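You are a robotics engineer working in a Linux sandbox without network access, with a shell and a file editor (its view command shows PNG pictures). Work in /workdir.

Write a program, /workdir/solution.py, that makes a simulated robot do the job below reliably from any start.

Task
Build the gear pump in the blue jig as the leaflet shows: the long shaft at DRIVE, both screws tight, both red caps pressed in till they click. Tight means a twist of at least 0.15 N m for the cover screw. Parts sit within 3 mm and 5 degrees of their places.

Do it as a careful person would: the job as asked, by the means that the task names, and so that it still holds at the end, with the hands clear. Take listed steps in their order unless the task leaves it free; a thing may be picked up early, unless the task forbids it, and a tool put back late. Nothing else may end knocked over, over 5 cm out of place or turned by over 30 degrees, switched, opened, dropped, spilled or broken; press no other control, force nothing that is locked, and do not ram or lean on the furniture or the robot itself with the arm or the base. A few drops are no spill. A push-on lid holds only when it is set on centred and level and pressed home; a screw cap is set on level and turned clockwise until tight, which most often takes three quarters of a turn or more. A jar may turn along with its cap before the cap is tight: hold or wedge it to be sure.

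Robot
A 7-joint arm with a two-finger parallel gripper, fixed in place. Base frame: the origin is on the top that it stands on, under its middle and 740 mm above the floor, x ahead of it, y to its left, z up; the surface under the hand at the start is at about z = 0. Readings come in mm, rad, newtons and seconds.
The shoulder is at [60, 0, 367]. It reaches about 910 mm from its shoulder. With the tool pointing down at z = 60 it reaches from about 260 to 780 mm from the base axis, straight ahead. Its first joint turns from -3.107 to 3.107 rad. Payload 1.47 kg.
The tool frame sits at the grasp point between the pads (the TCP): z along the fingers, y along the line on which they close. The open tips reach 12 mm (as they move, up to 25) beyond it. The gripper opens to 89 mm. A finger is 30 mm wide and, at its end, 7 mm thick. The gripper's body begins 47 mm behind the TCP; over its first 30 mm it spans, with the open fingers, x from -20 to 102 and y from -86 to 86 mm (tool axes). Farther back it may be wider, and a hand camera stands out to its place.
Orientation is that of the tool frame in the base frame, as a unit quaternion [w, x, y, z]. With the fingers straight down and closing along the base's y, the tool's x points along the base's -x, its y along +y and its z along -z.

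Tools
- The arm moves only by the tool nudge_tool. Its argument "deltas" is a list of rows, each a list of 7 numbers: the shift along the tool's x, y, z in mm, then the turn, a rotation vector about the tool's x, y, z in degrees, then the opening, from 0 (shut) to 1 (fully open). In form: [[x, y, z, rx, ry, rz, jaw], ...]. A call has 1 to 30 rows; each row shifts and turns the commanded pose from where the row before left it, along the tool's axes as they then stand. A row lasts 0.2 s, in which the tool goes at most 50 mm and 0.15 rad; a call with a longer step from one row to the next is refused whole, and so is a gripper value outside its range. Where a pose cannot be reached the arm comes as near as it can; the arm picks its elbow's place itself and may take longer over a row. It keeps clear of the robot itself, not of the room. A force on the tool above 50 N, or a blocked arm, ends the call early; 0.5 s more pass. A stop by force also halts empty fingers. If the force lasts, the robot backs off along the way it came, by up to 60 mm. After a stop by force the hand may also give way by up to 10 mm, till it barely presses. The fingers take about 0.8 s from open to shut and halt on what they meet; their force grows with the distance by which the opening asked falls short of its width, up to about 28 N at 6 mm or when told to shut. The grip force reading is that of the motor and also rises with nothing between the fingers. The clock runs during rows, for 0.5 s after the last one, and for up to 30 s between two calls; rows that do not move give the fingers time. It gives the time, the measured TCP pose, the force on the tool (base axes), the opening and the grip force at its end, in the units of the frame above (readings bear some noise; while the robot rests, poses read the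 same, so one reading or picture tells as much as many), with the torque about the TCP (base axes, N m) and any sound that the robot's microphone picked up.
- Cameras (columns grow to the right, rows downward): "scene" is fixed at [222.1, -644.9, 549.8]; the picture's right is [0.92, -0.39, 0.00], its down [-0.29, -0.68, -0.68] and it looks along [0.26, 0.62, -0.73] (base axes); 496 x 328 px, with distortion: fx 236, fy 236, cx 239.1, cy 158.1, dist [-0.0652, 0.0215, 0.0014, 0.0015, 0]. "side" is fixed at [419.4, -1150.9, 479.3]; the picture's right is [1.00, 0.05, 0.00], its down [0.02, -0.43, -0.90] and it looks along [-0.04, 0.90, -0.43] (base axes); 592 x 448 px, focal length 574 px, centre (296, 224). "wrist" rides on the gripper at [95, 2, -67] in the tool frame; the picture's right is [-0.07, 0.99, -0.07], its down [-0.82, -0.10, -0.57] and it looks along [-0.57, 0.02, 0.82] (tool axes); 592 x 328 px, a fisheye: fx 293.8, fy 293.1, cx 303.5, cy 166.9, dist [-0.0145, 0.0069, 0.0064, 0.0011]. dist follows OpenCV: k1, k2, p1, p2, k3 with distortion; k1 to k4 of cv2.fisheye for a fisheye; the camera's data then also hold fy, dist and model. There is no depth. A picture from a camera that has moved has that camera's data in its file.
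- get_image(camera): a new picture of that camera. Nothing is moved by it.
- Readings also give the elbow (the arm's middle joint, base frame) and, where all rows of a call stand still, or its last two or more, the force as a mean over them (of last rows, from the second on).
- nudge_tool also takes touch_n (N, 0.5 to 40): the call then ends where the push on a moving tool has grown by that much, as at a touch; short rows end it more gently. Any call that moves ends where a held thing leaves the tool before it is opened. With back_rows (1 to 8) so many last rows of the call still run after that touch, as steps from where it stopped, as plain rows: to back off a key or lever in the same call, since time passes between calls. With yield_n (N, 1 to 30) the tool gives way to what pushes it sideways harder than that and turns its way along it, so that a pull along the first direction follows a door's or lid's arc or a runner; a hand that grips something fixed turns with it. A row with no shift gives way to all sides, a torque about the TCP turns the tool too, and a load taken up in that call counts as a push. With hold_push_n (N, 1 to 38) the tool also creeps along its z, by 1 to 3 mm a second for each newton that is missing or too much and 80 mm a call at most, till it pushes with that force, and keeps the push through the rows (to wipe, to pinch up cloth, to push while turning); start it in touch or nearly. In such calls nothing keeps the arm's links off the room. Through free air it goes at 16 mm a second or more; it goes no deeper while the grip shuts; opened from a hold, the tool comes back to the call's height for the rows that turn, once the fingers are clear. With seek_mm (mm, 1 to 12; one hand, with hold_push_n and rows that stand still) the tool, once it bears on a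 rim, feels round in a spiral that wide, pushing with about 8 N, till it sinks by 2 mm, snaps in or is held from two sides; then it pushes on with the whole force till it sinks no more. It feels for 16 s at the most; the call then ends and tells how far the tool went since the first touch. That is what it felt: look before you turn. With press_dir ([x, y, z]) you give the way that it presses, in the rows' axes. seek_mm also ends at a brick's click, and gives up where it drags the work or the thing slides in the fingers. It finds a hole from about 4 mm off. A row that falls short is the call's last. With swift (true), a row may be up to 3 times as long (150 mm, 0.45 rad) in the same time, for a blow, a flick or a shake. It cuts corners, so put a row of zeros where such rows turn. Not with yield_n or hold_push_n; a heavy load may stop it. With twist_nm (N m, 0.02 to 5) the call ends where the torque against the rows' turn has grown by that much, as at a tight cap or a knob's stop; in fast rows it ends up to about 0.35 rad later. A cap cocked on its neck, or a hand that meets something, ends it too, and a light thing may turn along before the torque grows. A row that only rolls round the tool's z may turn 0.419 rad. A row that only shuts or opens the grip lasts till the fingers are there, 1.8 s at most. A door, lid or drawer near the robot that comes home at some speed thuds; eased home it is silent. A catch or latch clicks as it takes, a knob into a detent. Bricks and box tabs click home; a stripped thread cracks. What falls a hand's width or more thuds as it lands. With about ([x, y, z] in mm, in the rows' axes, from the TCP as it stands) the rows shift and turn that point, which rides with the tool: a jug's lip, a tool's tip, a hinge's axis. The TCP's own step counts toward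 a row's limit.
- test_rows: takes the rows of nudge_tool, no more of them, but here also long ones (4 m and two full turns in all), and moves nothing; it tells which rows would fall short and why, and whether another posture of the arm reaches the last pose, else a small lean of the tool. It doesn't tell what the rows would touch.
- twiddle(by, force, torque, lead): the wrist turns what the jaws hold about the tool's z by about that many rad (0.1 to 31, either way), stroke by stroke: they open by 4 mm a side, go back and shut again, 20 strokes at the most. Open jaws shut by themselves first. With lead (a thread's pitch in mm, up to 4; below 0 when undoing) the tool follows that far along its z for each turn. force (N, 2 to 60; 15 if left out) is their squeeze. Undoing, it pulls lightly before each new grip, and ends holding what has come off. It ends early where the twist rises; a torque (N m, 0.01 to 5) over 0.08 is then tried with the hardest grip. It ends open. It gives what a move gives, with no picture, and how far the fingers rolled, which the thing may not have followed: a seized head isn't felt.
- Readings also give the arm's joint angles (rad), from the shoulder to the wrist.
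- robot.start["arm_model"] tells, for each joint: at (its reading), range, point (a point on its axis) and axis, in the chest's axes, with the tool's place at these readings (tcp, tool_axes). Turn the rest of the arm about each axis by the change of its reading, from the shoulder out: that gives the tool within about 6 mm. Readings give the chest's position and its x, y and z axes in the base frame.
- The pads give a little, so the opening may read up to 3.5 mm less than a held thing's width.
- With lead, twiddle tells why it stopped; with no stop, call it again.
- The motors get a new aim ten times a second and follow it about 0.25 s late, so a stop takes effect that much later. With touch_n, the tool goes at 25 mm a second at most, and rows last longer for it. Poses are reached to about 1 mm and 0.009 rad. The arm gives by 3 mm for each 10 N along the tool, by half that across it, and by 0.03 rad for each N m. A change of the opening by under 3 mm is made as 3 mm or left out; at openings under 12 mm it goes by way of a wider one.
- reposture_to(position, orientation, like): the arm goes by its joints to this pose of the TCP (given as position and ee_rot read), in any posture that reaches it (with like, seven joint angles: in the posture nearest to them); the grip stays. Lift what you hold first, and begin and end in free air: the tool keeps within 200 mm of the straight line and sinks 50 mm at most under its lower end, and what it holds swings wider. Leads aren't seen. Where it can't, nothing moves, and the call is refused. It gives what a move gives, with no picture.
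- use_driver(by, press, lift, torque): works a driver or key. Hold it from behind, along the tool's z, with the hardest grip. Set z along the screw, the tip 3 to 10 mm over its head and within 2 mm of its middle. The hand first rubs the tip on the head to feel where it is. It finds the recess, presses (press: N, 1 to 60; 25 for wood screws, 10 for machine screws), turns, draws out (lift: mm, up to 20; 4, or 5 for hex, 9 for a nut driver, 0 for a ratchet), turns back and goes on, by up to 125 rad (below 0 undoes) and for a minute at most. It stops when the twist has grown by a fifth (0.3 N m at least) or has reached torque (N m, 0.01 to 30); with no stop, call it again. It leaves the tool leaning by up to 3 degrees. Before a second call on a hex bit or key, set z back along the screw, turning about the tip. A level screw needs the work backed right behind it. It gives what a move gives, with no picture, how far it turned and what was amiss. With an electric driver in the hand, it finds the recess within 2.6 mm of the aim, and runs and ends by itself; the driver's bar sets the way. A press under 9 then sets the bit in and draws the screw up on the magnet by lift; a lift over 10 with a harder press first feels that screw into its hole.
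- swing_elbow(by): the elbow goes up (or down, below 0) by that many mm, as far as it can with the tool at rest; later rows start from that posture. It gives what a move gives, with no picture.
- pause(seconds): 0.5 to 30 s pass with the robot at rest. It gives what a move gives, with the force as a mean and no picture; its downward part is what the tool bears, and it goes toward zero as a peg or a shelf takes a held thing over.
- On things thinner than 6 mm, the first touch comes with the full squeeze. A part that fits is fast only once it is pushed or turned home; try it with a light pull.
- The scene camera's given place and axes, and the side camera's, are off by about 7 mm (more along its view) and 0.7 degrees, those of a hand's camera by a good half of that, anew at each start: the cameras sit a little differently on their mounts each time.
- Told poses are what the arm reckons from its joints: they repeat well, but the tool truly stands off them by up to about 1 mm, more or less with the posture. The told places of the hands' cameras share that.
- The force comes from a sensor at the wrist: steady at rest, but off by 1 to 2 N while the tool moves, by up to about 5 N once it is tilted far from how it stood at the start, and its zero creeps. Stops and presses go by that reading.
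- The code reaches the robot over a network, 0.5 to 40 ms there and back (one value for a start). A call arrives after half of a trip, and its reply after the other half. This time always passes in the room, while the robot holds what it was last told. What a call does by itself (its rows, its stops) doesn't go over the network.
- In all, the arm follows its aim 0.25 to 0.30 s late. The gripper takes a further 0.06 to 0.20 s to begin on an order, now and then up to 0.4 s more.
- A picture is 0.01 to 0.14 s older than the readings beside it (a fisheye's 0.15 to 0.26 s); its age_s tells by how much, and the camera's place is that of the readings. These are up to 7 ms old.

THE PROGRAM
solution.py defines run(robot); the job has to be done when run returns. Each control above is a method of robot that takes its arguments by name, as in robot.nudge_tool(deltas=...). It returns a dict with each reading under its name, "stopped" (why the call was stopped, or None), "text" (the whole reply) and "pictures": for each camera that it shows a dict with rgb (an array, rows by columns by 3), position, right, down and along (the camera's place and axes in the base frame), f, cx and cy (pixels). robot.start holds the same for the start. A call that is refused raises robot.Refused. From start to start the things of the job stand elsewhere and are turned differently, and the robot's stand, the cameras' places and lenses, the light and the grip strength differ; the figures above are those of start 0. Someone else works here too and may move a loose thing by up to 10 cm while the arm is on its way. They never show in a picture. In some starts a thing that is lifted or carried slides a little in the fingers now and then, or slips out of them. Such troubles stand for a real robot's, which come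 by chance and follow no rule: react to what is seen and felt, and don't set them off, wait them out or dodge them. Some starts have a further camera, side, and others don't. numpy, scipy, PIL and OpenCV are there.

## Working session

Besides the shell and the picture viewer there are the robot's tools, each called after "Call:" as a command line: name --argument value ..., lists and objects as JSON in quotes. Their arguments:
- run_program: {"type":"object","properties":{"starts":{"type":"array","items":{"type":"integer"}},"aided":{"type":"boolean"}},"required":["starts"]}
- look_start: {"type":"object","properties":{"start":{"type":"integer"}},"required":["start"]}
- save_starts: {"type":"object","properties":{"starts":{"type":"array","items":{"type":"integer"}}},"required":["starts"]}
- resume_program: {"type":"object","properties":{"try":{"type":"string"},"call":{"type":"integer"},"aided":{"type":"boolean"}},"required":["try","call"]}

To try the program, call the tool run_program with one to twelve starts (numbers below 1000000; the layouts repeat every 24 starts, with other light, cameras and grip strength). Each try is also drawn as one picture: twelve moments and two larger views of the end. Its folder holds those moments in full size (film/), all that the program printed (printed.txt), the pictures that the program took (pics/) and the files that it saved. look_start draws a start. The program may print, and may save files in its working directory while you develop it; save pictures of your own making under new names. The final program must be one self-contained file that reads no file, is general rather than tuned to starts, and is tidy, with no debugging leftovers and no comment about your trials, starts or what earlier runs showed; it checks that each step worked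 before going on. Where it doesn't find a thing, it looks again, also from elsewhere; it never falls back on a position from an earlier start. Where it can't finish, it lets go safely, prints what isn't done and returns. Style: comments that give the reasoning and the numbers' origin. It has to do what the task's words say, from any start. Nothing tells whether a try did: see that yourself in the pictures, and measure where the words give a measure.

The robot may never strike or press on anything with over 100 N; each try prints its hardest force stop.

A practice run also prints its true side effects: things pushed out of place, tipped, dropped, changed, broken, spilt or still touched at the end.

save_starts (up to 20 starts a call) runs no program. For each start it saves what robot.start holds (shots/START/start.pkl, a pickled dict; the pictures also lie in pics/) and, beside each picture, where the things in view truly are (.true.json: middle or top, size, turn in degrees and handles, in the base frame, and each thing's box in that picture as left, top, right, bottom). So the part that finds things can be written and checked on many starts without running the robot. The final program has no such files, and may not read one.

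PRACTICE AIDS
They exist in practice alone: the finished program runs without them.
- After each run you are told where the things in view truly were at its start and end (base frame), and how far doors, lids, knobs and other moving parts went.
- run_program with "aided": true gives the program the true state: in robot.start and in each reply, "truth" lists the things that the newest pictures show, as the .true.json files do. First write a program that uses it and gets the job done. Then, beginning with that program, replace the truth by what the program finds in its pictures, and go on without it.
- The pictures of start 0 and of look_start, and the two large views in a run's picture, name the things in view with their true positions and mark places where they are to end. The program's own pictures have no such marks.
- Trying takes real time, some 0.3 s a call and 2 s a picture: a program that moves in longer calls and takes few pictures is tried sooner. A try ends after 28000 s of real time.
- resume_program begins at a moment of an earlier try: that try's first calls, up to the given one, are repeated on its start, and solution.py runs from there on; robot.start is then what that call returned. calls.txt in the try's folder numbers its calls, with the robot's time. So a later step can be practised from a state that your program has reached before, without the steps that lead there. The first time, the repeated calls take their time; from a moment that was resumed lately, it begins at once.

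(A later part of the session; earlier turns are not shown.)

```bash
cd /workdir && cat src/03_robot.py
```

```text
# ---------------------------------------------------------------------------------------------
# The robot's shape and the room around it
# ---------------------------------------------------------------------------------------------

def tip_reach(opening):
    """How far the fingertips stand beyond the TCP: they swing on 55 mm links, from 12 to 25 mm."""
    return np.sqrt(55 ** 2 - (np.asarray(opening) / 2 - 9.5) ** 2) - 30


def both_sides(*blocks):
    points = np.vstack(blocks)
    return np.vstack([points, points * [1, -1, 1]])


def finger_points(opening):
    """The fingers in the tool frame: 30 wide, 7 thick at the end and 13 from 14 mm up."""
    inner, tip = opening / 2, tip_reach(opening)
    return both_sides(block((-15, 15), (inner, inner + 7), (tip - 7, tip), 4),
                      block((-15, 15), (inner, inner + 13), (tip - 35, tip - 14), 7))


# Gripper body, connector box, camera with its bracket, and wrist, as measured in side pictures.
HAND_BODY = np.vstack([block((-27, 27), (-50, 50), (-47, -75), 14),
                       block((-37, 37), (-52, 52), (-90, -150), 18),
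                       block((-55, -30), (-20, 20), (-85, -125), 13),
                       block((75, 110), (-18, 18), (-62, -105), 12),
                       block((40, 70), (-10, 10), (-95, -135), 15)]
                      + [circle(0, 0, z, 47, 14) for z in range(-165, -290, -20)])
WRIST_LENGTH = 247      # from the TCP back to the level of the sixth joint (arm_model)
WRIST_REACH = 712       # that point's reach from the shoulder, less 10 mm to keep the elbow bent


def body_points(opening):
    inner, tip = opening / 2, tip_reach(opening)
    return np.vstack([HAND_BODY,
                      both_sides(block((-18, 18), (inner + 2, inner + 18), (tip - 52, tip - 38), 12),
                                 block((-15, 15), (inner + 18, inner + 44), (-65, tip - 58), 14))])


class Chain:
    """Kinematics of the arm, from robot.start["arm_model"]. Works on stacks of postures."""

    def __init__(self, start, tool):
        model = start["arm_model"]
        chest = rigid(start["chest position"], np.array(start["chest axes"]).T)
        self.rest = np.array(model["at"])
        self.low, self.high = np.array(model["range"]).T
        self.points = place(chest, model["point"])
        self.axes = unit(np.array(model["axis"]) @ chest[:3, :3].T)
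        self.skews = [np.cross(np.eye(3), axis) for axis in self.axes]
        self.tool = tool
        self.shoulder = self.points[0]

    def forward(self, postures):
        """The tool's pose, and a point and the axis of each joint."""
        angles = np.atleast_2d(postures) - self.rest
        pose = np.tile(np.eye(4), (len(angles), 1, 1))
        points, axes = [], []
        for angle, centre, axis, skew in zip(angles.T, self.points, self.axes, self.skews):
            points.append(point(pose, *centre))
            axes.append(pose[:, :3, :3] @ axis)
            step = np.tile(np.eye(4), (len(angles), 1, 1))
            angle = angle[:, None, None]
            step[:, :3, :3] += np.sin(angle) * skew + (1 - np.cos(angle)) * (skew @ skew)
            step[:, :3, 3] = centre - step[:, :3, :3] @ centre
            pose = pose @ step
        return pose @ self.tool, np.stack(points, 1), np.stack(axes, 1)

    def follow(self, goals, postures, rounds=25):
        """Damped least squares from the given postures. Also tells which ones got there."""
        postures = np.array(np.atleast_2d(postures), float)
        scale = 300     # mm that count as much as one rad
        for left in range(rounds, 0, -1):
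            pose, points, axes = self.forward(postures)
            turn = goals[..., :3, :3] @ np.swapaxes(pose[:, :3, :3], 1, 2)
            error = np.c_[(goals[..., :3, 3] - pose[:, :3, 3]) / scale,
                          Rotation.from_matrix(turn).as_rotvec()][..., None]
            columns = np.concatenate([np.cross(axes, pose[:, None, :3, 3] - points) / scale, axes], 2)
            jacobian = np.swapaxes(columns, 1, 2)
            # The spare joint keeps the elbow up; the last rounds only close the error.
            drift = np.zeros(postures.shape + (1,))
            drift[:, 2, 0] = -0.3 * postures[:, 2] * (left > 10)
            gain = columns @ inverse(jacobian @ columns + 1e-3 * np.eye(6))
            step = (gain @ (error - jacobian @ drift) + drift)[..., 0]
            step *= np.minimum(1, 0.4 / (np.abs(step).max(1, keepdims=True) + 1e-9))
            postures = np.clip(postures + step, self.low + 0.08, self.high - 0.08)
        return postures, np.linalg.norm(error[..., 0], axis=1) * scale < 1

    def solve(self, goal):
        """Postures that reach the goal, the plainest first."""
        base = np.radians(bearing(point(goal, z=-WRIST_LENGTH) - self.shoulder))
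        seeds = [[base, 0.3, 0, 1.8, forearm, 1.2, roll] for forearm in (-1, 0, 1) for roll in (-2, 0, 2)]
        postures, there = self.follow(goal, seeds, 40)
        postures = postures[there & (np.abs(postures[:, 2]) < 0.6)]
        return postures[np.argsort(np.abs(postures[:, [2, 4, 6]]) @ [1, 0.3, 0.1])]

    def forearm_points(self, postures):
        """The underside of the wrist and the forearm, a tube of 58 mm radius."""
        joints = self.forward(postures)[1]
        share = np.linspace(0, 1, 7)[:, None]
        centres = np.concatenate([joints[:, 5:6] + share * (joints[:, 3:4] - joints[:, 5:6]),
                                  (joints[:, 5:6] + joints[:, 6:7]) / 2], 1)
        bowl = np.vstack([circle(0, 0, -10, 57, 8), circle(0, 0, -45, 37, 8), [[0, 0, -58]]])
        return (centres[:, :, None] + bowl).reshape(len(joints), -1, 3)


# The robot's own stand, as measured in pictures: a plate that overhangs its round foot from 70 mm
# up, a post on it and the arm's first link.
STAND_PLATE = rectangle(-140, 139, -131, 220, 102)
STAND = [STAND_PLATE, circle(0, 0, 103, 120), circle(-105, 175, 900, 50), circle(60, 0, 420, 70)]


class HeightMap:
    """Everything on the bench stands on it, so one height for each square millimetre will do.

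    An obstacle is a set of points: their hull in plan, as high as the highest of them. A pose that
    clears the map can also be reached and left straight from above, unless a height is given below
    which things may go in under the stand's plate.
    """
    CORNER = np.array([-500, -1100])
    SIZE = (2200, 1700)

    def __init__(self, table, obstacles, under=-np.inf):
        self.table, self.under = table, under
        self.obstacles = sorted(obstacles, key=lambda points: points[:, 2].max())
        self.layers = {}

    def layer(self, margin):
        """The map with every obstacle grown sideways by the margin."""
        if margin not in self.layers:
            heights = np.full(self.SIZE, self.table, np.float32)
            rim = circle(0, 0, 0, max(margin - 0.5, 0), 12)[:, :2]      # drawing adds half a cell
            for points in self.obstacles:
                grown = (points[:, None, :2] + rim - self.CORNER).reshape(-1, 2)
                hull = cv2.convexHull(np.round(grown * 16).astype(np.int32))
                cv2.fillConvexPoly(heights, hull, float(points[:, 2].max()), shift=4)
            self.layers[margin] = heights
        return self.layers[margin]

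    def above(self, points, margin):
        cells = np.round(points[..., :2] - self.CORNER).astype(np.int32)
        rows, columns = cells[..., 1].clip(0, self.SIZE[0] - 1), cells[..., 0].clip(0, self.SIZE[1] - 1)
        heights = self.layer(margin)[rows, columns]
        sheltered = (heights == STAND_PLATE[0, 2]) & (points[..., 2] < self.under)
        return points[..., 2] - np.where(sheltered, self.table, heights)

    def headroom(self, points, margin):
        return self.above(points, margin).min(-1)

    def hides(self, points, eye):
        """Which points cannot be seen from the eye."""
        rays = points[..., None, :] + np.arange(3, 130, 4)[:, None] * unit(eye - points)[..., None, :]
        return self.headroom(rays, 0) < 0


# ---------------------------------------------------------------------------------------------
# Moving the arm
# ---------------------------------------------------------------------------------------------

class Arm:
    """The robot's controls, in terms of poses."""
    MARGIN = 12         # kept all round on the way from place to place

    def __init__(self, robot):
        self.robot = robot
        self.sounds = ""
        self.take(robot.start)
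        self.chain = Chain(robot.start, self.pose)
        self.opening = self.width       # the opening last asked for
        self.load = np.zeros((0, 3))    # points of the held part, in the tool frame
        self.favour = 0                 # the hand's preferred turn; it changes so that no attempt repeats a failed one

    def take(self, reply):
        w, x, y, z = reply["ee_rot"]
        self.pose = rigid(reply["position"], Rotation.from_quat([x, y, z, w]).as_matrix())
        self.posture = np.array(reply["joint angles"])
        self.force = np.array(reply["contact_force"])
        self.torque = np.array(reply["wrist_torque"])
        self.width = reply["width"]
        self.stopped = reply.get("stopped") or ""
        self.sounds += " ".join(line for line in reply.get("text", "").splitlines() if line.startswith("heard"))

    @property
    def height(self):
        return self.pose[2, 3]

    def heard_click(self):
        return "snap" in self.sounds or "click" in self.sounds

    def row(self, motion=(0, 0, 0, 0, 0, 0), opening=None):
        opening = self.opening if opening is None else opening
        jaw = min(1.0, (opening + 0.5) / 89.3) if opening > 0 else 0.0   # from the width readings
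        return [float(value) for value in motion] + [float(jaw)]

    def run(self, rows, **options):
        """Runs the rows, 30 to a call. Returns why they were stopped, or ""."""
        for first in range(0, len(rows), 30):
            self.take(self.robot.nudge_tool(deltas=rows[first:first + 30], **options))
            self.check_load()
            if self.stopped:
                break
        return self.stopped

    def check_load(self):
        if len(self.load) and ("left the tool" in self.stopped or self.width < 3):
            self.load = self.load[:0]
            raise Setback("the part slipped out of the fingers")

    def rows_through(self, poses):
        return [self.row(untwist(inverse(a) @ b)) for a, b in zip(poses, poses[1:])]

    def line(self, start, goal, step):
        """Rows for a straight move; 8 degrees a row is just under the 0.15 rad allowed."""
        motion = untwist(inverse(start) @ goal)
        count = int(max(1, np.ceil(np.linalg.norm(motion[:3]) / step), np.ceil(np.linalg.norm(motion[3:]) / 8)))
        return self.rows_through([twist(motion * k / count) for k in range(count + 1)])

    def move(self, *goals, step=40, **options):
        """Straight lines through the goals. A still row at each lets the lagging arm catch up."""
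        rows = []
        for start, goal in zip((self.pose,) + goals, goals):
            rows += self.line(start, goal, step) + [self.row()]
        return self.run(rows, **options)

    def settle(self, goal):
        """Takes out what a move fell short by. Steps under 0.4 mm are lost in the joints."""
        for _ in range(2):
            error = untwist(inverse(self.pose) @ goal)
            if np.linalg.norm(point(goal)[:2] - point(self.pose)[:2]) > 0.4 or np.abs(error[3:]).max() > 0.5:
                self.move(goal)

    def feel(self, goal, step=2.5, force=3):
        """Creeps toward the goal and tells whether something was touched on the way.

        3 N is above the 1 to 2 N by which the reading is off in motion.
        """
        return bool(self.move(goal, step=step, touch_n=force))

    def give(self, force):
        """How the tool shifts and turns (base axes) under a force.

        The stated 3 mm for 10 N along the tool and half that across, plus the joints' own give;
        their stiffness (N m per rad) is fitted to pose readings under load.
        """
        pose, points, axes = (values[0] for values in self.chain.forward(self.posture))
        levers = np.cross(axes, point(pose) - points)
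        angles = levers @ force / 1000 / [1700, 1450, 700, 580, 1300, 1900, 800]
        along = self.pose[:3, 2]
        return np.array([angles @ levers + 0.15 * (force + along * (along @ force)), np.degrees(angles @ axes)])

    def press(self, force, floor, until=lambda: False):
        """Pushes straight down, harder step by step, till the tool is at the floor or sinks no more.

        Left to itself the arm would give sideways and cock the part, so that is made up for.
        Returns the tool's lowest height.
        """
        start, sunk = self.pose, 1
        for _ in range(16):
            if self.height < floor or until() or (self.force[2] > force - 2.5 and sunk < 0.3):
                break
            drift = [(point(start) - point(self.pose)) * [1, 1, 0], untwist(start @ inverse(self.pose))[3:]]
            before = self.height
            self.ease(0.7 * np.array(drift) - self.give([0, 0, min(self.force[2] + 8, force)] - self.force))
            sunk = before - self.height
            if self.stopped:
                break
        lowest = self.height
        if self.force[2] > 5:
            self.ease(self.give(self.force))
        return lowest

    def ease(self, motion):
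        half = self.row((motion @ self.pose[:3, :3]).ravel() / 2)
        self.run([half, half, self.row()])

    def jaws(self, opening):
        self.opening = opening
        if opening > 0:
            self.load = self.load[:0]
        self.run([self.row()])

    def headroom(self, room, poses, opening):
        """The least height of the hand and its load over what lies within the margin."""
        points = np.vstack([finger_points(opening), body_points(opening), self.load])
        return room.headroom(place(poses, points), self.MARGIN)

    def within_reach(self, poses):
        return np.linalg.norm(point(poses, z=-WRIST_LENGTH) - self.chain.shoulder, axis=-1) < WRIST_REACH

    def posture_for(self, room, goal, lift=0):
        """A posture that reaches the goal clear of the room, or None.

        For a plan, the hand must also be able to rise by the lift, with 0.2 rad to spare in each joint.
        """
        if not self.within_reach(goal):
            return None
        for posture in self.chain.solve(goal)[:3]:
            if room.headroom(self.chain.forearm_points(posture), 0)[0] > (10 if lift else 5):
                both, there = self.chain.follow(raised(goal, np.array([0, lift])), [posture, posture], 12)
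                if not lift or (there.all() and np.minimum(both - self.chain.low, self.chain.high - both).min() > 0.2):
                    return posture
        return None

    def route(self, room, goal, posture, opening):
        """The lowest way that clears the room: straight up, across by the joints, straight down."""
        ends = np.stack([self.pose, goal])
        lowest = ends[:, 2, 3] + np.maximum(0, self.MARGIN - self.headroom(room, ends, opening))
        over, last = goal, posture
        for level in np.arange(lowest.min(), 480, 15):
            tops = raised(ends, np.maximum(lowest, level) - ends[:, 2, 3])
            both, there = self.chain.follow(tops, [self.posture, posture], 12)
            if there[1]:
                over, last = tops[1], both[1]
            postures = np.linspace(both[0], last, 41)
            path = self.chain.forward(postures)[0]
            if (self.headroom(room, path[1:-1], opening).min() > self.MARGIN - 2
                    and room.headroom(self.chain.forearm_points(postures[1:]), 0).min() > 3):
                return (tops[0], over), last, path
        raise NoWay("no clear way was found for the arm")

    def travel(self, room, goal, opening=None):
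        """Goes to the goal from above; on the way the jaws take the opening, if one is given."""
        posture = self.posture_for(room, goal)
        if posture is None:
            raise NoWay("the arm cannot reach the pose")
        (top, over), last, path = self.route(room, goal, posture, max(self.width, opening or 0))
        if top[2, 3] > self.height + 1:
            self.move(top)
        if np.abs(last - self.posture).max() < 0.6:
            # Over so short a way the straight line is as good as the joints' own.
            self.opening = self.opening if opening is None else opening
            self.move(over, goal)
        else:
            x, y, z, w = Rotation.from_matrix(over[:3, :3]).as_quat().tolist()
            try:
                self.take(self.robot.reposture_to(position=point(over).tolist(),
                                                  orientation=[w, x, y, z], like=last.tolist()))
                self.check_load()
            except self.robot.Refused:
                stations = [self.pose, *path[4:-1:4], over]
                self.run([row for a, b in zip(stations, stations[1:]) for row in self.line(a, b, 45)])
            if not self.stopped:
                self.opening = self.opening if opening is None else opening
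                self.move(goal)
        if np.abs(untwist(inverse(self.pose) @ goal)).max() > 4:
            raise Setback(f"the arm did not get to its pose ({self.stopped})")
```

```bash
cd /workdir && cat src/08_grips.py
```

```text
# ---------------------------------------------------------------------------------------------
# Choosing grips
# ---------------------------------------------------------------------------------------------
# A grip is the tool's pose in the part's frame. Costs are rough marks for risk; only their order
# matters.

LEANS = (-92, 38)       # beyond these the wrist or the camera comes down onto the bench
RELEASE = 7             # the jaws let go by opening this much wider than the part

Hold = namedtuple("Hold", "width grips costs fit_to_insert")
# Short is how far above its goal a part may be let go; step is the one whose seat the goal is, if any.
Goals = namedtuple("Goals", "poses costs short step")
Move = namedtuple("Move", "pose grip width opening goal short step")


def lean_of(pose):
    return np.degrees(np.arctan2(-pose[..., 2, 0], -pose[..., 2, 2]))


def on_pad(grips, width, points, rim=-1.0):
    """Which points of the part lie within the fingers' outline, grown by the rim. Pads are inset by 1 mm."""
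    local = place(inverse(grips), points)
    depth = tip_reach(width) - local[..., 2]
    return (np.abs(local[..., 0]) < 15 + min(rim, 2.5 * rim)) & (depth > -rim) & (depth < 35)


def slab_holds(kind):
    """Across the width, with the fingers' lowest corner at a height above the underside."""
    along, lean, height = combinations((0, 8, -8, 15, -15, 22, -22, 29, -29), range(-49, 36, 7), (1.5, 4, 8, 12))
    grips = (shift(along, 0, height + 15 * np.abs(np.sin(np.radians(lean)))) @ facing(0, lean)
             @ shift(0, 0, -tip_reach(54)))
    flank = block((-36, 36), (0, 0), (1, kind.length - 1), 2)
    touched = on_pad(grips, 54, flank)
    count = touched.sum(1) + 1e-9
    costs = 80 / count + np.abs(touched @ flank[:, 0] / count) / 6 + (height < 2)
    return [Hold(54, grips[count > 20], costs[count > 20], True)]


@functools.lru_cache
def flank_holds(kind, lying):
    """Across a round section, at any angle to the axis. A standing part is taken by its top section."""
    holds = []
    for low, high, radius in kind.sections[:1] if kind is KEY else kind.sections if lying else kind.sections[-1:]:
        anchors = np.arange(high - 7, low + 5, -12) if high - low > 20 else [(low + high) / 2]
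        widest = 154 if lying else 49
        anchor, lean, aside, depth = combinations(anchors, range(-widest, widest + 1, 7), range(-12, 13, 2), range(-3, 12))
        width = 2 * radius
        grips = shift(0, 0, anchor) @ facing(0, lean) @ shift(-aside, 0, depth - tip_reach(width))
        # The pads must reach past the widest line: by 1.5 mm, or on a gear to the next teeth. More is better.
        line = block((0, 0), (0, 0), (low + 0.7, high - 0.7), 0.5)
        covered = np.array([on_pad(grips, width, line + [past, 0, 0]) & on_pad(grips, width, line - [past, 0, 0])
                            for past in (5 if radius > 12 else 1.5) + np.arange(4)])
        touched, contact = covered[0], covered.mean((0, 2)) * (high - low - 1.4) + 1e-9
        good = touched.mean(1) * (high - low - 1.4) > 4.4
        for start, end, wider in kind.sections[kind.sections[:, 2] > radius]:
            out = np.sqrt(wider ** 2 - radius ** 2)
            good &= ~on_pad(grips, width, block((-out, out), (0, 0), (start, end), 3), 1 + wider / 6).any(1)
        good &= (place(inverse(grips), kind.skin)[..., 2] > -35).all(1)     # clear of the gripper's body
        off_centre = np.abs((place(inverse(grips), line)[..., 0] * touched).sum(1)) / (touched.sum(1) + 1e-9)
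        holds.append(Hold(width, grips[good], (14 / contact + off_centre / 10)[good], high == kind.length or kind is KEY))
    return holds


def end_holds(kind, tilt):
    """A part that lies flat, by its two ends. The pads must come down to within a millimetre of its axis."""
    lean, aside, depth = combinations(range(-63, 36, 7), range(-13, 14), range(10))
    level = shift(0, 0, kind.length / 2) @ spin("y", -tilt)
    grips = level @ facing([[90], [-90]], lean) @ shift(-aside, 0, depth - tip_reach(kind.length))
    good = on_pad(grips, kind.length, level[:3, 2] + [[0, 0, 0], [0, 0, kind.length]]).all(-1)
    costs = 2 + 3 / (depth + 0.5) + 4 / (15 - np.abs(aside))
    return [Hold(kind.length, grips[good], np.tile(costs, (2, 1))[good], False)]


def handle_holds():
    """The standing key, its handle in the middle of the pads. Far from the shoulder the hand has to lean."""
    lean = np.arange(-24, 25, 2)
    return [Hold(18, shift(0, 0, Key.HANDLE) @ facing(90, lean) @ shift(0, 0, -5), np.abs(lean) / 10, True)]


def holds_for(kind, tilt):
    if isinstance(kind, Slab):
        return slab_holds(kind)
    if kind is KEY:
        return flank_holds(kind, True) if tilt > 20 else handle_holds()
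    return flank_holds(kind, tilt > 20) + (end_holds(kind, tilt) if abs(tilt - 90) < 8 else [])


class Planner:
    """Finds poses for the hand that clear the room and that the arm can take."""
    PLAYS = {5: 0, 3.5: 0.5, 2.5: 1.5, 1.6: 3.5}    # room on either side of a finger, and its cost

    def __init__(self, arm, room):
        self.arm, self.room = arm, room
        # Fingers keep 1.5 mm over things, but only 0.7 over the bench top, which they can feel for.
        self.low = HeightMap(room.table - 0.8, room.obstacles, under=38)
        self.reached = {}

    def awkwardness(self, tools):
        shoulder = self.arm.chain.shoulder
        turn = wrap(heading_of(tools) - bearing(shoulder - point(tools)) - self.arm.favour)
        lean = lean_of(tools)
        cramp = np.maximum(0, 260 - np.linalg.norm((point(tools, z=-WRIST_LENGTH) - shoulder)[..., :2], axis=-1))
        allowed = (lean > LEANS[0]) & (lean < LEANS[1]) & self.arm.within_reach(tools)
        return np.where(allowed, np.abs(turn) / 150 + np.abs(lean) / 30 + cramp / 60, np.inf)

    def reaches(self, tool):
        key = tuple(np.round(np.r_[point(tool) / 40, tool[:3, :3].ravel() * 20]))
        if key not in self.reached:
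            self.reached[key] = self.arm.posture_for(self.room, tool, 70) is not None
        return self.reached[key]

    def finger_room(self, tools, opening, play):
        return self.low.headroom(place(tools, finger_points(opening)), play) - 1.5

    def body_room(self, tools, opening, play=5):
        return self.room.headroom(place(tools, body_points(opening)), play + 3) - play - 1

    def picks(self, seen, goals):
        """Ways to take the part that clear the room, the best first: (number, pose, grip, width, opening)."""
        kind, tilt = seen.kind, tilt_of(seen.pose)
        holds = holds_for(kind, tilt)
        poses = [seen.pose]
        if kind.reversible and tilt > 20:
            poses.append(seen.pose @ shift(0, 0, kind.length) @ spin("x", 180))
        families, rows = [], []
        for pose, (number, hold) in itertools.product(poses, enumerate(holds)):
            if 20 < tilt < 160:
                # A round flank can also be taken with the hand tipped sideways, away from something tall.
                sideways = (0, 11, -11) if hold.width < 19 else (0,)
                rolls = bearing(-pose[2, :3]) + sum(combinations((0, 180), sideways))
            else:
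                rolls = range(0, 360, 180 if isinstance(kind, (Slab, Key)) else 9)
            for roll in rolls if hold.fit_to_insert or not goals.step else []:
                tools = pose @ spin("z", roll) @ hold.grips
                lean = lean_of(goals.poses[0] @ spin("z", roll) @ hold.grips)
                tipped = np.abs(tools[:, 2, 1])
                costs = hold.costs + 1.2 * self.awkwardness(tools) + np.abs(lean) / 60 + 12 * tipped
                usable = np.isfinite(costs) & (tipped < 0.2) & (lean > LEANS[0]) & (lean < LEANS[1])
                tips = rectangle(-15, 15, -hold.width / 2 - 8, hold.width / 2 + 8, tip_reach(hold.width))
                usable = np.flatnonzero(usable & (self.low.headroom(place(tools, tips), 1.6) > 1.4))
                for play, extra in self.PLAYS.items():
                    rows.append(np.c_[costs[usable] + extra, np.full(len(usable), len(families)), usable])
                    families.append((pose, roll, number, play))
        rows = np.vstack(rows)
        rows = rows[np.argsort(rows[:, 0]), 1:].astype(int)
        for first in range(0, min(len(rows), 150000), 3000):
            chunk = rows[first:first + 3000]
            found = {}
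            for family in np.unique(chunk[:, 0]):
                pose, roll, number, play = families[family]
                width = holds[number].width
                opening = max(width + 2 * play, 12.5)       # narrower openings go by way of wider ones
                ranks = np.flatnonzero(chunk[:, 0] == family)
                grips = spin("z", roll) @ holds[number].grips[chunk[ranks, 1]]
                for room in (lambda tools: self.finger_room(tools, opening, play),
                             lambda tools: self.finger_room(tools, width, play),
                             lambda tools: self.body_room(tools, opening, play)):
                    clear = room(pose @ grips) >= 0
                    ranks, grips = ranks[clear], grips[clear]
                # Only on the idler, whose teeth must mesh, does it matter from which side it is taken.
                side = roll % Gear.period if kind is IDLER_GEAR else 0
                found.update({rank: ((number, chunk[rank, 1], side), pose, grip, width, opening)
                              for rank, grip in zip(ranks, grips)})
            yield from (found[rank] for rank in sorted(found))

    def placing(self, grip, width, goals):
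        """The best of the goals for this grip and how far above it the fingers must stop, or None."""
        tools = goals.poses @ grip
        costs = goals.costs + self.awkwardness(tools)
        usable = np.flatnonzero(np.isfinite(costs))
        usable = usable[self.finger_room(tools[usable], width, 1.6) >= -goals.short]
        options = []
        for play, extra in self.PLAYS.items() if len(usable) else []:
            short = -np.min([np.zeros(len(usable)), self.body_room(tools[usable], width + RELEASE, play)]
                            + [self.finger_room(tools[usable], width + wider, play) for wider in (0, RELEASE)], 0)
            options += [(costs[k] + extra + gap / 4, k, gap) for k, gap in zip(usable, short) if gap <= goals.short]
        return next(((goals.poses[k], gap) for _, k, gap in sorted(options) if self.reaches(raised(tools[k], gap))), None)

    def move(self, seen, goals):
        """The best way to take the part and bring it to one of the goals, or None."""
        hopeless = set()
        for number, pose, grip, width, opening in self.picks(seen, goals):
            if number not in hopeless and self.reaches(pose @ grip):
                placing = self.placing(grip, width, goals)
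                if placing:
                    return Move(pose, grip, width, opening, *placing, goals.step)
                hopeless.add(number)
        return None

    def touch(self, target):
        """A pose in which the shut fingertips rest on the target point."""
        heading, aside = combinations(range(0, 360, 10), (0, 4, -4, 8, -8))
        tools = shift(*target) @ facing(heading) @ shift(aside, 0, -tip_reach(0))
        options = [(self.awkwardness(tools[k]) + abs(aside[k]) / 4 + extra, k) for play, extra in self.PLAYS.items()
                   for k in np.flatnonzero((self.finger_room(tools, 0, play) > -2) & (self.body_room(tools, 0) > 0))]
        for _, k in sorted(options):
            if self.reaches(tools[k]):
                return tools[k]
        raise NoWay("the fingers cannot get at the part")

    def stroke(self, head, grip, width):
        """The widest clockwise stroke of the key in a screw's head: the key's first yaw, and the angle."""
        yaws = np.arange(0, 360, 15)
        handiest = yaws[np.argsort(self.awkwardness(shift(*head) @ spin("z", yaws) @ grip))[:13]]
        for angle, middle in itertools.product((240, 180, 120, 60), handiest):
            first = middle + angle / 2 + 15
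            tools = shift(*head) @ spin("z", first - np.arange(-10, angle + 41, 10)) @ grip
            posture = self.arm.posture_for(self.room, tools[0], 40) if self.body_room(tools, width).min() > 5 else None
            for tool in tools if posture is not None else []:
                posture, there = self.arm.chain.follow(tool, posture, 6)
                if not there[0] or self.room.headroom(self.arm.chain.forearm_points(posture), 0)[0] < 10:
                    posture = None
                    break
            if posture is not None:
                return first, angle
        raise NoWay("there is no room to turn the screw")

    def handiness(self, spots):
        """A mark for places on the bench: room for the fingers and the hand, at an easy distance from the shoulder."""
        distance = np.linalg.norm(spots[..., :2] - self.arm.chain.shoulder[:2], axis=-1)
        merit = -np.maximum(0, np.abs(distance - 430) - 70) / 4 - np.maximum(0, distance - WRIST_REACH)
        for height, enough in ((1, 75), (90, 100)):
            space = cv2.distanceTransform((self.room.layer(0) <= self.room.table + height).astype(np.uint8), cv2.DIST_L2, 5)
            merit = merit + np.minimum(View.sample(space, spots[..., :2] - HeightMap.CORNER), enough)
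        return merit

    def free_spots(self, frame, count=3):
        """The handiest places near the jig."""
        spots = place(frame, block((-260, 420), (-170, 170), (0, 0), 10))
        merit = self.handiness(spots) - np.linalg.norm(spots - point(frame), axis=1) / 30
        for _ in range(count):
            best = spots[merit.argmax()]
            merit[np.linalg.norm(spots - best, axis=1) < 70] = -np.inf
            yield best

    def rake(self, seen):
        """A stroke of the shut fingers' corner that shoves the part to a handier place: its first and last pose.

        In plan the part is taken as a rod that drags on its two ends, and the corner as a 14 mm disc.
        """
        kind = seen.kind
        if isinstance(kind, Slab):
            rod, radius = [[-19, 0, 0], [19, 0, 0]], 27
        else:
            rod, radius = [[0, 0, 5], [0, 0, kind.length - 5]], kind.sections[:, 2].mean()
        rod = place(seen.pose, rod) * [1, 1, 0] + [0, 0, seen.spot[2, 3] + 1.2]
        way, aside = combinations(range(0, 360, 10), np.linspace(-1, 1, 9) * (np.linalg.norm(rod[1] - rod[0]) / 2 + 2))
        run_up = np.linalg.norm(rod[1] - rod[0]) / 2 + radius + 25
        paths = place(shift(*rod.mean(0)) @ spin("z", way) @ shift(0, aside, 0), block((-run_up, 80), (0, 0), (0, 0), 3))
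        rods = shoved(rod, paths, radius + 7)
        gains = (self.handiness(rods) - self.handiness(rod)).mean(-1)
        moved = np.abs(rods - rod).max((2, 3)) > 0.01
        middles = rods[:, :, :1] + np.linspace(0, 1, 5)[:, None] * (rods[:, :, 1:] - rods[:, :, :1])
        unhindered = self.low.headroom(middles, round(radius - 2)) > 0
        crowded = Planner(self.arm, HeightMap(self.room.table, self.room.obstacles + kind.obstacles(seen.pose)))
        options = []
        promising = np.argsort(-(gains * np.cumprod(unhindered | ~moved, 1)).max(1))[:60]
        for turn, lean, tip in itertools.product(range(-90, 91, 18), (-22, -30, -40, -55, 25, 35), (0, 18, -18)):
            hand = (spin("z", bearing(self.arm.chain.shoulder - rod[0]) + turn) @ spin("x", tip) @ facing(0, lean)
                    @ shift(-15 * np.sign(lean), 0, -tip_reach(0)))
            hand = raised(hand, -place(hand, finger_points(0))[:, 2].min())
            for k in promising if self.body_room(shift(*rod.mean(0)) @ hand, 0) > 0 else []:
                tools, first = shift(*paths[k].T) @ hand, moved[k].argmax()
                clear = (self.finger_room(tools, 0, 2.5) > 0) & (self.body_room(tools, 0) > 0) & self.arm.within_reach(tools)
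                landings = np.flatnonzero(crowded.finger_room(tools[:first], 0, 3.5) > 0)
                if len(landings) and clear[landings[-1]]:
                    stops = landings[-1] + np.flatnonzero(np.cumprod((clear & (unhindered[k] | ~moved[k]))[landings[-1]:]))
                    stop = stops[gains[k, stops].argmax()]
                    if gains[k, stop] > 2:
                        cost = 3 * self.awkwardness(tools[stop]) + abs(tip) / 3 - gains[k, stop]
                        options.append((cost, tools[stops[0]], tools[stop]))
        for _, start, stop in sorted(options, key=lambda option: option[0]):
            if self.reaches(start) and self.reaches(stop):
                return start, stop
        raise NoWay("the fingers can neither take the part nor shove it")


def shoved(rod, paths, reach):
    """Where a rod's two ends get to, step by step, as it keeps that far from a point on each path."""
    rods, length, history = np.tile(rod, (len(paths), 1, 1)), np.linalg.norm(rod[1] - rod[0]), []
    for fingers in np.swapaxes(paths, 0, 1):
        share = np.clip(((fingers - rods[:, 0]) * (rods[:, 1] - rods[:, 0])).sum(1) / (length ** 2 + 1e-9), 0, 1)
        weights = np.c_[1 - share, share][..., None]
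        gap = (weights * rods).sum(1) - fingers
        push = unit(gap) * np.maximum(0, reach - np.linalg.norm(gap, axis=1, keepdims=True))
        rods = rods + weights / (weights ** 2).sum(1, keepdims=True) * push[:, None]
        rods = rods.mean(1, keepdims=True) + unit(rods - rods[:, ::-1]) * length / 2
        history.append(rods)
    return np.stack(history, 1)
```

```bash
cd /workdir && cat src/09_hand.py
```

```text
# ---------------------------------------------------------------------------------------------
# Handling one part
# ---------------------------------------------------------------------------------------------

class InHand:
    """A part between the pads. Values: its slide along the tool's x, y and z, its swing about the
    line on which the jaws close, and its turn about its own axis."""

    def __init__(self, kind, tool, grip, width):
        self.kind = kind
        self.pivot = tool @ shift(0, 0, tip_reach(width) - 7)
        self.part = inverse(self.pivot) @ tool @ inverse(grip)

    def poses(self, values, view):
        return self.pivot @ shift(*values[:3]) @ spin("y", values[3]) @ self.part @ spin("z", values[4]), view.pose

    def edges(self, pose, view):
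        return self.kind.edges(point(inverse(pose), *view.eye), held=True)


def pecks(kind):
    """Where else to try when a part does not go in: along the pads, across them, and a turn.

    Chamfers take up about 1 mm. Only along the pads can a part have slid far.
    """
    def along(*distances):
        return [(side * x, 0, 0) for x in distances for side in (1, -1)]

    near = [(x, y, 0) for x, y, _ in circle(0, 0, 0, 1.2, 6)[[0, 3, 1, 4, 2, 5]]]
    far = [(x, y, 0) for x, y, _ in circle(0, 0, 0, 2.4, 8)[[0, 4, 2, 6, 1, 5, 3, 7]]]
    if kind is KEY:
        return along(2, 4) + far[2:] + along(6, 8)
    if kind is IDLER_GEAR:
        return [(0, 0, 5), (0, 0, -5)] + near + [(0, 0, turn) for turn in (10, 15, -10, -15)] + far
    return near + [(0, 0, 1.8), (0, 0, -1.8)] * isinstance(kind, Slab) + far + along(3.8)


class Hand:
    """Takes a part, and puts it into a hole or down again."""

    def __init__(self, arm, eye):
        self.arm, self.eye = arm, eye
        self.part, self.move = None, None

    def hover(self, tool, opening, least):
        """Goes to above the tool's pose, to where nothing is near but at least by so much."""
        arm, room = self.arm, self.eye.bench.room(self.part)
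        above = raised(tool, max(least, Arm.MARGIN - arm.headroom(room, tool, opening)))
        arm.travel(room, above, 0 if self.part else opening)
        return above

    def take(self, part, move):
        arm, bench = self.arm, self.eye.bench
        tool = move.pose @ move.grip
        way_out = self.way_out(np.vstack([place(tool, finger_points(move.opening)), place(move.pose, part.kind.skin)]))
        arm.settle(inverse(way_out) @ self.hover(way_out @ tool, move.opening, 25))
        depth = part.seen.floor - move.pose[2, 3]       # in its hole, if it stands in one
        if depth < 0:
            self.check_still_there(part)
        # Where the tips must all but touch the bench top, they feel for it first.
        gap = place(tool, finger_points(move.opening))[:, 2].min() - bench.top[2, 3]
        if gap < 2.5:
            touched = arm.feel(raised(tool, -gap - 2.5), step=4)
            blocked = arm.height > tool[2, 3] - gap + 2
            if not blocked:
                arm.move(raised(arm.pose, gap if touched else gap + 1))
        else:
            blocked = arm.feel(tool, step=5) and arm.height > tool[2, 3] + 1.5
            tool = raised(tool, arm.height - tool[2, 3])
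        if blocked:
            raise Setback("the fingers met something on their way down")
        grip = inverse(raised(move.pose, arm.height - tool[2, 3])) @ arm.pose
        arm.jaws(0)
        # The pads give by up to 3.5 mm.
        if not move.width - 3.5 < arm.width < move.width + 1.5:
            width = arm.width
            arm.jaws(move.opening)
            raise Setback(f"the jaws shut to {width:.1f} mm instead of {move.width:.1f}")
        self.part, part.seen = part, None
        self.hold(move._replace(grip=grip))
        lifted = raised(arm.pose, max(20, depth + 8))
        arm.move(lifted, way_out @ lifted, step=7)

    def way_out(self, points):
        """The level shift that brings these points well out from under the stand's plate; mostly none."""
        shifts = shift(*(np.arange(0, 100, 5)[:, None] * unit(points.mean(0) * [1, 1, 0])).T)
        return shifts[np.argmax(HeightMap(-100, STAND).headroom(place(shifts, points), 2 * Arm.MARGIN) > 0)]

    def rake(self, part, start, stop):
        """Shoves the part along the bench with the shut fingers."""
        arm = self.arm
        way_in, way_out = (self.way_out(place(tool, finger_points(0))) for tool in (start, stop))
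        arm.settle(inverse(way_in) @ self.hover(way_in @ start, 0, 25))
        arm.feel(raised(start, -3.5), step=4)
        if arm.height > start[2, 3] + 1:
            arm.move(raised(arm.pose, 20), way_in @ raised(arm.pose, 20))
            raise Setback("the fingers met something on their way down")
        arm.move(raised(arm.pose, 1.5))
        arm.feel(raised(stop, arm.height - stop[2, 3]), step=4, force=6)
        arm.move(raised(arm.pose, 20), way_out @ raised(arm.pose, 20), step=10)
        part.seen, part.where = None, part.where + 0.7 * (point(stop) - point(start))

    def hold(self, move):
        self.move = move
        self.arm.load = place(inverse(move.grip), self.part.kind.skin)

    def check_still_there(self, part):
        """A last look from just above the grip. It is a poor angle, so it is not heeded twice in a row."""
        view, seen = self.eye.picture(), part.seen
        hidden = self.eye.bench.room(part).hides(seen.middle + circle(0, 0, 0, 4, 6), view.eye).any()
        again = Sighting([view.tinted(part.kind.material)], part.kind, seen.spot, seen.tilt)
        gone = again.quality < 0.25 or np.linalg.norm(again.middle - seen.middle) > 3
        part.doubted = gone and not part.doubted and not hidden
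        if part.doubted:
            raise Setback("it does not seem to be where it was")

    def check_grip(self, view):
        """Follows the part if it has slid in the fingers.

        One picture tells the part's pose less well than the way it was taken does, so only a
        clearly better fit counts.
        """
        kind, move = self.part.kind, self.move
        views = [view.tinted(kind.material)]
        model = InHand(kind, self.arm.pose, move.grip, move.width)
        turn = 3 if isinstance(kind, Gear) else 0.05
        firm, slid = (model.poses(fit_edges(views, model, np.zeros(5), spread, reaches)[0], view)[0]
                      for spread, reaches in (([0.1, 0.1, 0.1, 0.02, turn], (2,)),
                                              ([1, 0.1, 1, 0.5, turn], (20, 12) * (kind is KEY) + (8, 5, 3, 2))))
        if rate(views, model, slid)[0] > max(0.35, rate(views, model, firm)[0] + 0.15):
            self.hold(move._replace(grip=inverse(slid) @ self.arm.pose))

    def insert(self):
        """Brings the part over its seat, lowers it in by touch and lets go. Returns its pose in the pump."""
        arm, bench, step = self.arm, self.eye.bench, self.move.step
        seat = inverse(bench.frame_of(step.kind)) @ self.move.goal
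        depth = step.mouth - seat[2, 3]
        self.hover(self.move.goal @ self.move.grip, self.move.width, depth + 10)
        view = self.eye.picture()
        self.check_grip(view)
        if not isinstance(step.kind, (Slab, Key)):
            for points in step.kind.obstacles(arm.pose @ inverse(self.move.grip)):
                view.cover(points, 3)
            bench.find_pump([view])
        self.lower(raised(bench.frame_of(step.kind) @ seat, self.move.short), depth - self.move.short, step)
        self.let_go()
        return raised(seat, -step.proud)

    def lower(self, goal, depth, step):
        """Lowers the part by that depth to the goal. Wherever it hangs, it is tried a little to the side."""
        arm, grip = self.arm, self.move.grip
        floor, pads = (goal @ grip)[2, 3], spin("z", heading_of(goal @ grip))
        above = raised(goal @ grip, depth + 3)
        arm.move(raised(above, max(0, arm.height - above[2, 3])), step=15)
        if not arm.feel(above, step=5):
            arm.settle(above)
        aim, least, tries = goal, np.inf, None
        while True:
            arm.feel(raised(aim @ grip, -1.0 if self.move.short == 0 else 0), step=3, force=min(step.push, 4))
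            # On the rim of its hole a part gains nothing from a hard push.
            left = arm.press(step.push if arm.height - floor < depth - 1 else min(step.push, 8), floor + 0.5) - floor
            if left < step.slack:
                return
            if left < least - 3:        # it got past one catch; the search begins anew at the next
                goal, least, tries = aim, left, iter(pecks(step.kind))
            x, y, turn = next(tries, (None,) * 3)
            if x is None:
                arm.move(raised(arm.pose, depth - left + 8), step=7)
                raise Setback(f"it hangs {left:.1f} mm above its seat")
            aim = shift(*point(pads, x, y)) @ goal @ spin("z", turn)
            arm.move(raised(arm.pose, 2.5), raised(aim @ grip, arm.height - floor + 2.5))

    def lay_down(self):
        """Sets the part on the bench by touch and lets go."""
        arm, move = self.arm, self.move
        self.hover(move.goal @ move.grip, move.width, 15)
        self.check_grip(self.eye.picture())
        tool = move.goal @ self.move.grip
        arm.move(raised(tool, 10), step=15)
        if not arm.feel(raised(tool, -8), step=2, force=2.5):
            raise Setback("the bench top was not felt under the part")
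        self.let_go()

    def let_go(self):
        self.part.where = point(self.arm.pose @ inverse(self.move.grip), z=self.part.kind.length / 2)
        self.arm.jaws(self.move.width + RELEASE * (3 if self.part.kind is KEY else 1))     # the key will lean
        self.part = None
        self.arm.move(raised(self.arm.pose, 45), step=12)

    def drive(self, head):
        """Tightens the screw whose head's top is at that point, with the key that is held."""
        room = self.eye.bench.room(self.part)
        first, angle = Planner(self.arm, room).stroke(head, self.move.grip, self.move.width)
        self.hover(shift(*head) @ spin("z", first) @ self.move.grip, self.move.width, 20)
        self.check_grip(self.eye.picture())
        driver = Driver(self.arm, self.move.grip, head, first)
        driver.tighten(angle)
        self.hold(self.move._replace(grip=shift(*-driver.tip) @ self.move.grip))


class Driver:
    """Turns one screw tight with the key, a sixth of a turn at a time.

    use_driver needs the key in line with the fingers, but the holder is mostly out of an upright
    hand's reach. So the hand swings round the key instead.
    """
    LEAD = 1.25         # M8
    SOCKET = 4          # its depth, as felt with the key
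    PRESS = 4
    TIGHT = 0.3         # N m: twice what the task asks, and half of what pries the jaws open

    def __init__(self, arm, grip, head, first):
        self.arm, self.grip, self.first = arm, grip, first
        self.head = head.copy()
        self.tip = np.zeros(3)      # where the key's tip really is, in the key's supposed frame
        self.yaw = first
        self.felt = []              # supposed poses of the key in which its tip sat in the socket

    @property
    def key(self):
        return self.arm.pose @ inverse(self.grip)

    @property
    def depth(self):
        return self.head[2] - self.key[2, 3]

    @property
    def twist(self):
        """The torque about the screw's axis."""
        return (self.arm.torque + np.cross(point(self.arm.pose) - self.head, self.arm.force) / 1000)[2]

    def tool(self, yaw, lift):
        return raised(shift(*self.head), lift) @ spin("z", yaw) @ shift(*-self.tip) @ self.grip

    def tighten(self, angle):
        """Strokes of that angle till the screw is tight. It takes about four turns."""
        guesses, guess, sixths = iter(pecks(KEY)), np.zeros(3), 0
        while sixths < 40:
            self.set_down()
            for _ in range(angle // 60):
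                # Within a sixth of a turn the flats line up and the tip drops in, if it is over the socket.
                stopped = self.turn(60, twist_nm=self.TIGHT / 2)
                if abs(self.depth - self.SOCKET) > 2.2:
                    along, across, _ = next(guesses, (None,) * 3)
                    if along is None:
                        self.lift_off()
                        raise Setback("the key does not find the screw's socket")
                    self.tip, guess = self.tip - guess + [across, along, 0], np.array([across, along, 0])
                    self.felt.clear()
                    break
                guess, sixths = np.zeros(3), sixths + 1
                self.learn()
                if stopped or self.twist > self.TIGHT / 2:
                    if self.pull_tight():
                        return self.lift_off()
                    break
            self.lift_off()
        raise Setback("the screw does not come tight")

    def set_down(self):
        """Swings back to the stroke's start above the head, and lowers the tip till it bears."""
        arm = self.arm
        swing = self.tool(np.linspace(self.yaw, self.first, int(abs(self.first - self.yaw) / 8) + 2), max(4, -self.depth))
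        if arm.run(arm.line(arm.pose, swing[0], 10) + arm.rows_through(swing) + [arm.row()]):
            raise Setback(f"the hand was stopped above the screw ({arm.stopped})")
        self.yaw = self.first
        if self.depth > -6 or not arm.feel(self.tool(self.yaw, 3), step=5):
            arm.settle(self.tool(self.yaw, 3))
        arm.feel(self.tool(self.yaw, -self.SOCKET - 2.5), step=2)

    def turn(self, angle, **options):
        """Turns clockwise. On the way it gives in to side forces and makes up the push along the screw."""
        arm = self.arm
        count = int(np.ceil(angle / 6))
        share = np.linspace(0, 1, count + 1)
        # The hand's tilt under load about doubles the sideways give at the key's tip.
        relief = arm.give((arm.force - [0, 0, self.PRESS]) * [1.5, 1.5, 1])[0]
        offsets = np.minimum(1, share * count / 2)[:, None] * relief if count > 1 else share[:, None] * relief
        poses = shift(*offsets.T) @ self.tool(self.yaw - share * angle, -share * angle / 360 * self.LEAD)
        stopped = arm.run(arm.rows_through(poses) + [arm.row()], **options)
        turned = wrap(self.yaw - heading_of(self.key))
        self.yaw -= turned
        if abs(self.depth - self.SOCKET) < 2.2:
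            self.head[2] -= turned / 360 * self.LEAD
        return stopped

    def learn(self):
        """The tip stays in the socket as the hand swings round, which tells where each of them is."""
        self.felt.append(self.key)
        rows = [np.c_[key[:2, :2], -np.eye(2), -key[:2, 3]] for key in self.felt]
        rows = np.vstack(rows + [0.3 * np.c_[np.eye(2, 4), self.tip[:2]]])     # in doubt the tip is where it was
        self.tip[:2], self.head[:2] = np.linalg.lstsq(rows[:, :4], rows[:, 4], rcond=None)[0].reshape(2, 2)

    def pull_tight(self):
        """Steps of about 0.08 N m till the twist is enough. A stop by twist would slacken it unread."""
        for _ in range(7):
            if self.twist > self.TIGHT:
                break
            self.turn(6)
        return self.twist > self.TIGHT

    def lift_off(self):
        """Takes the twist off the key, so that it does not lift the pump, and draws it out."""
        arm = self.arm
        for _ in range(12):
            if self.twist > self.TIGHT / 5:
                arm.run(arm.rows_through(self.tool(self.yaw + np.array([0, 1.5]), 0)) + [arm.row()])
                self.yaw += 1.5
        arm.move(raised(arm.pose, self.depth + 5), step=4)
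```

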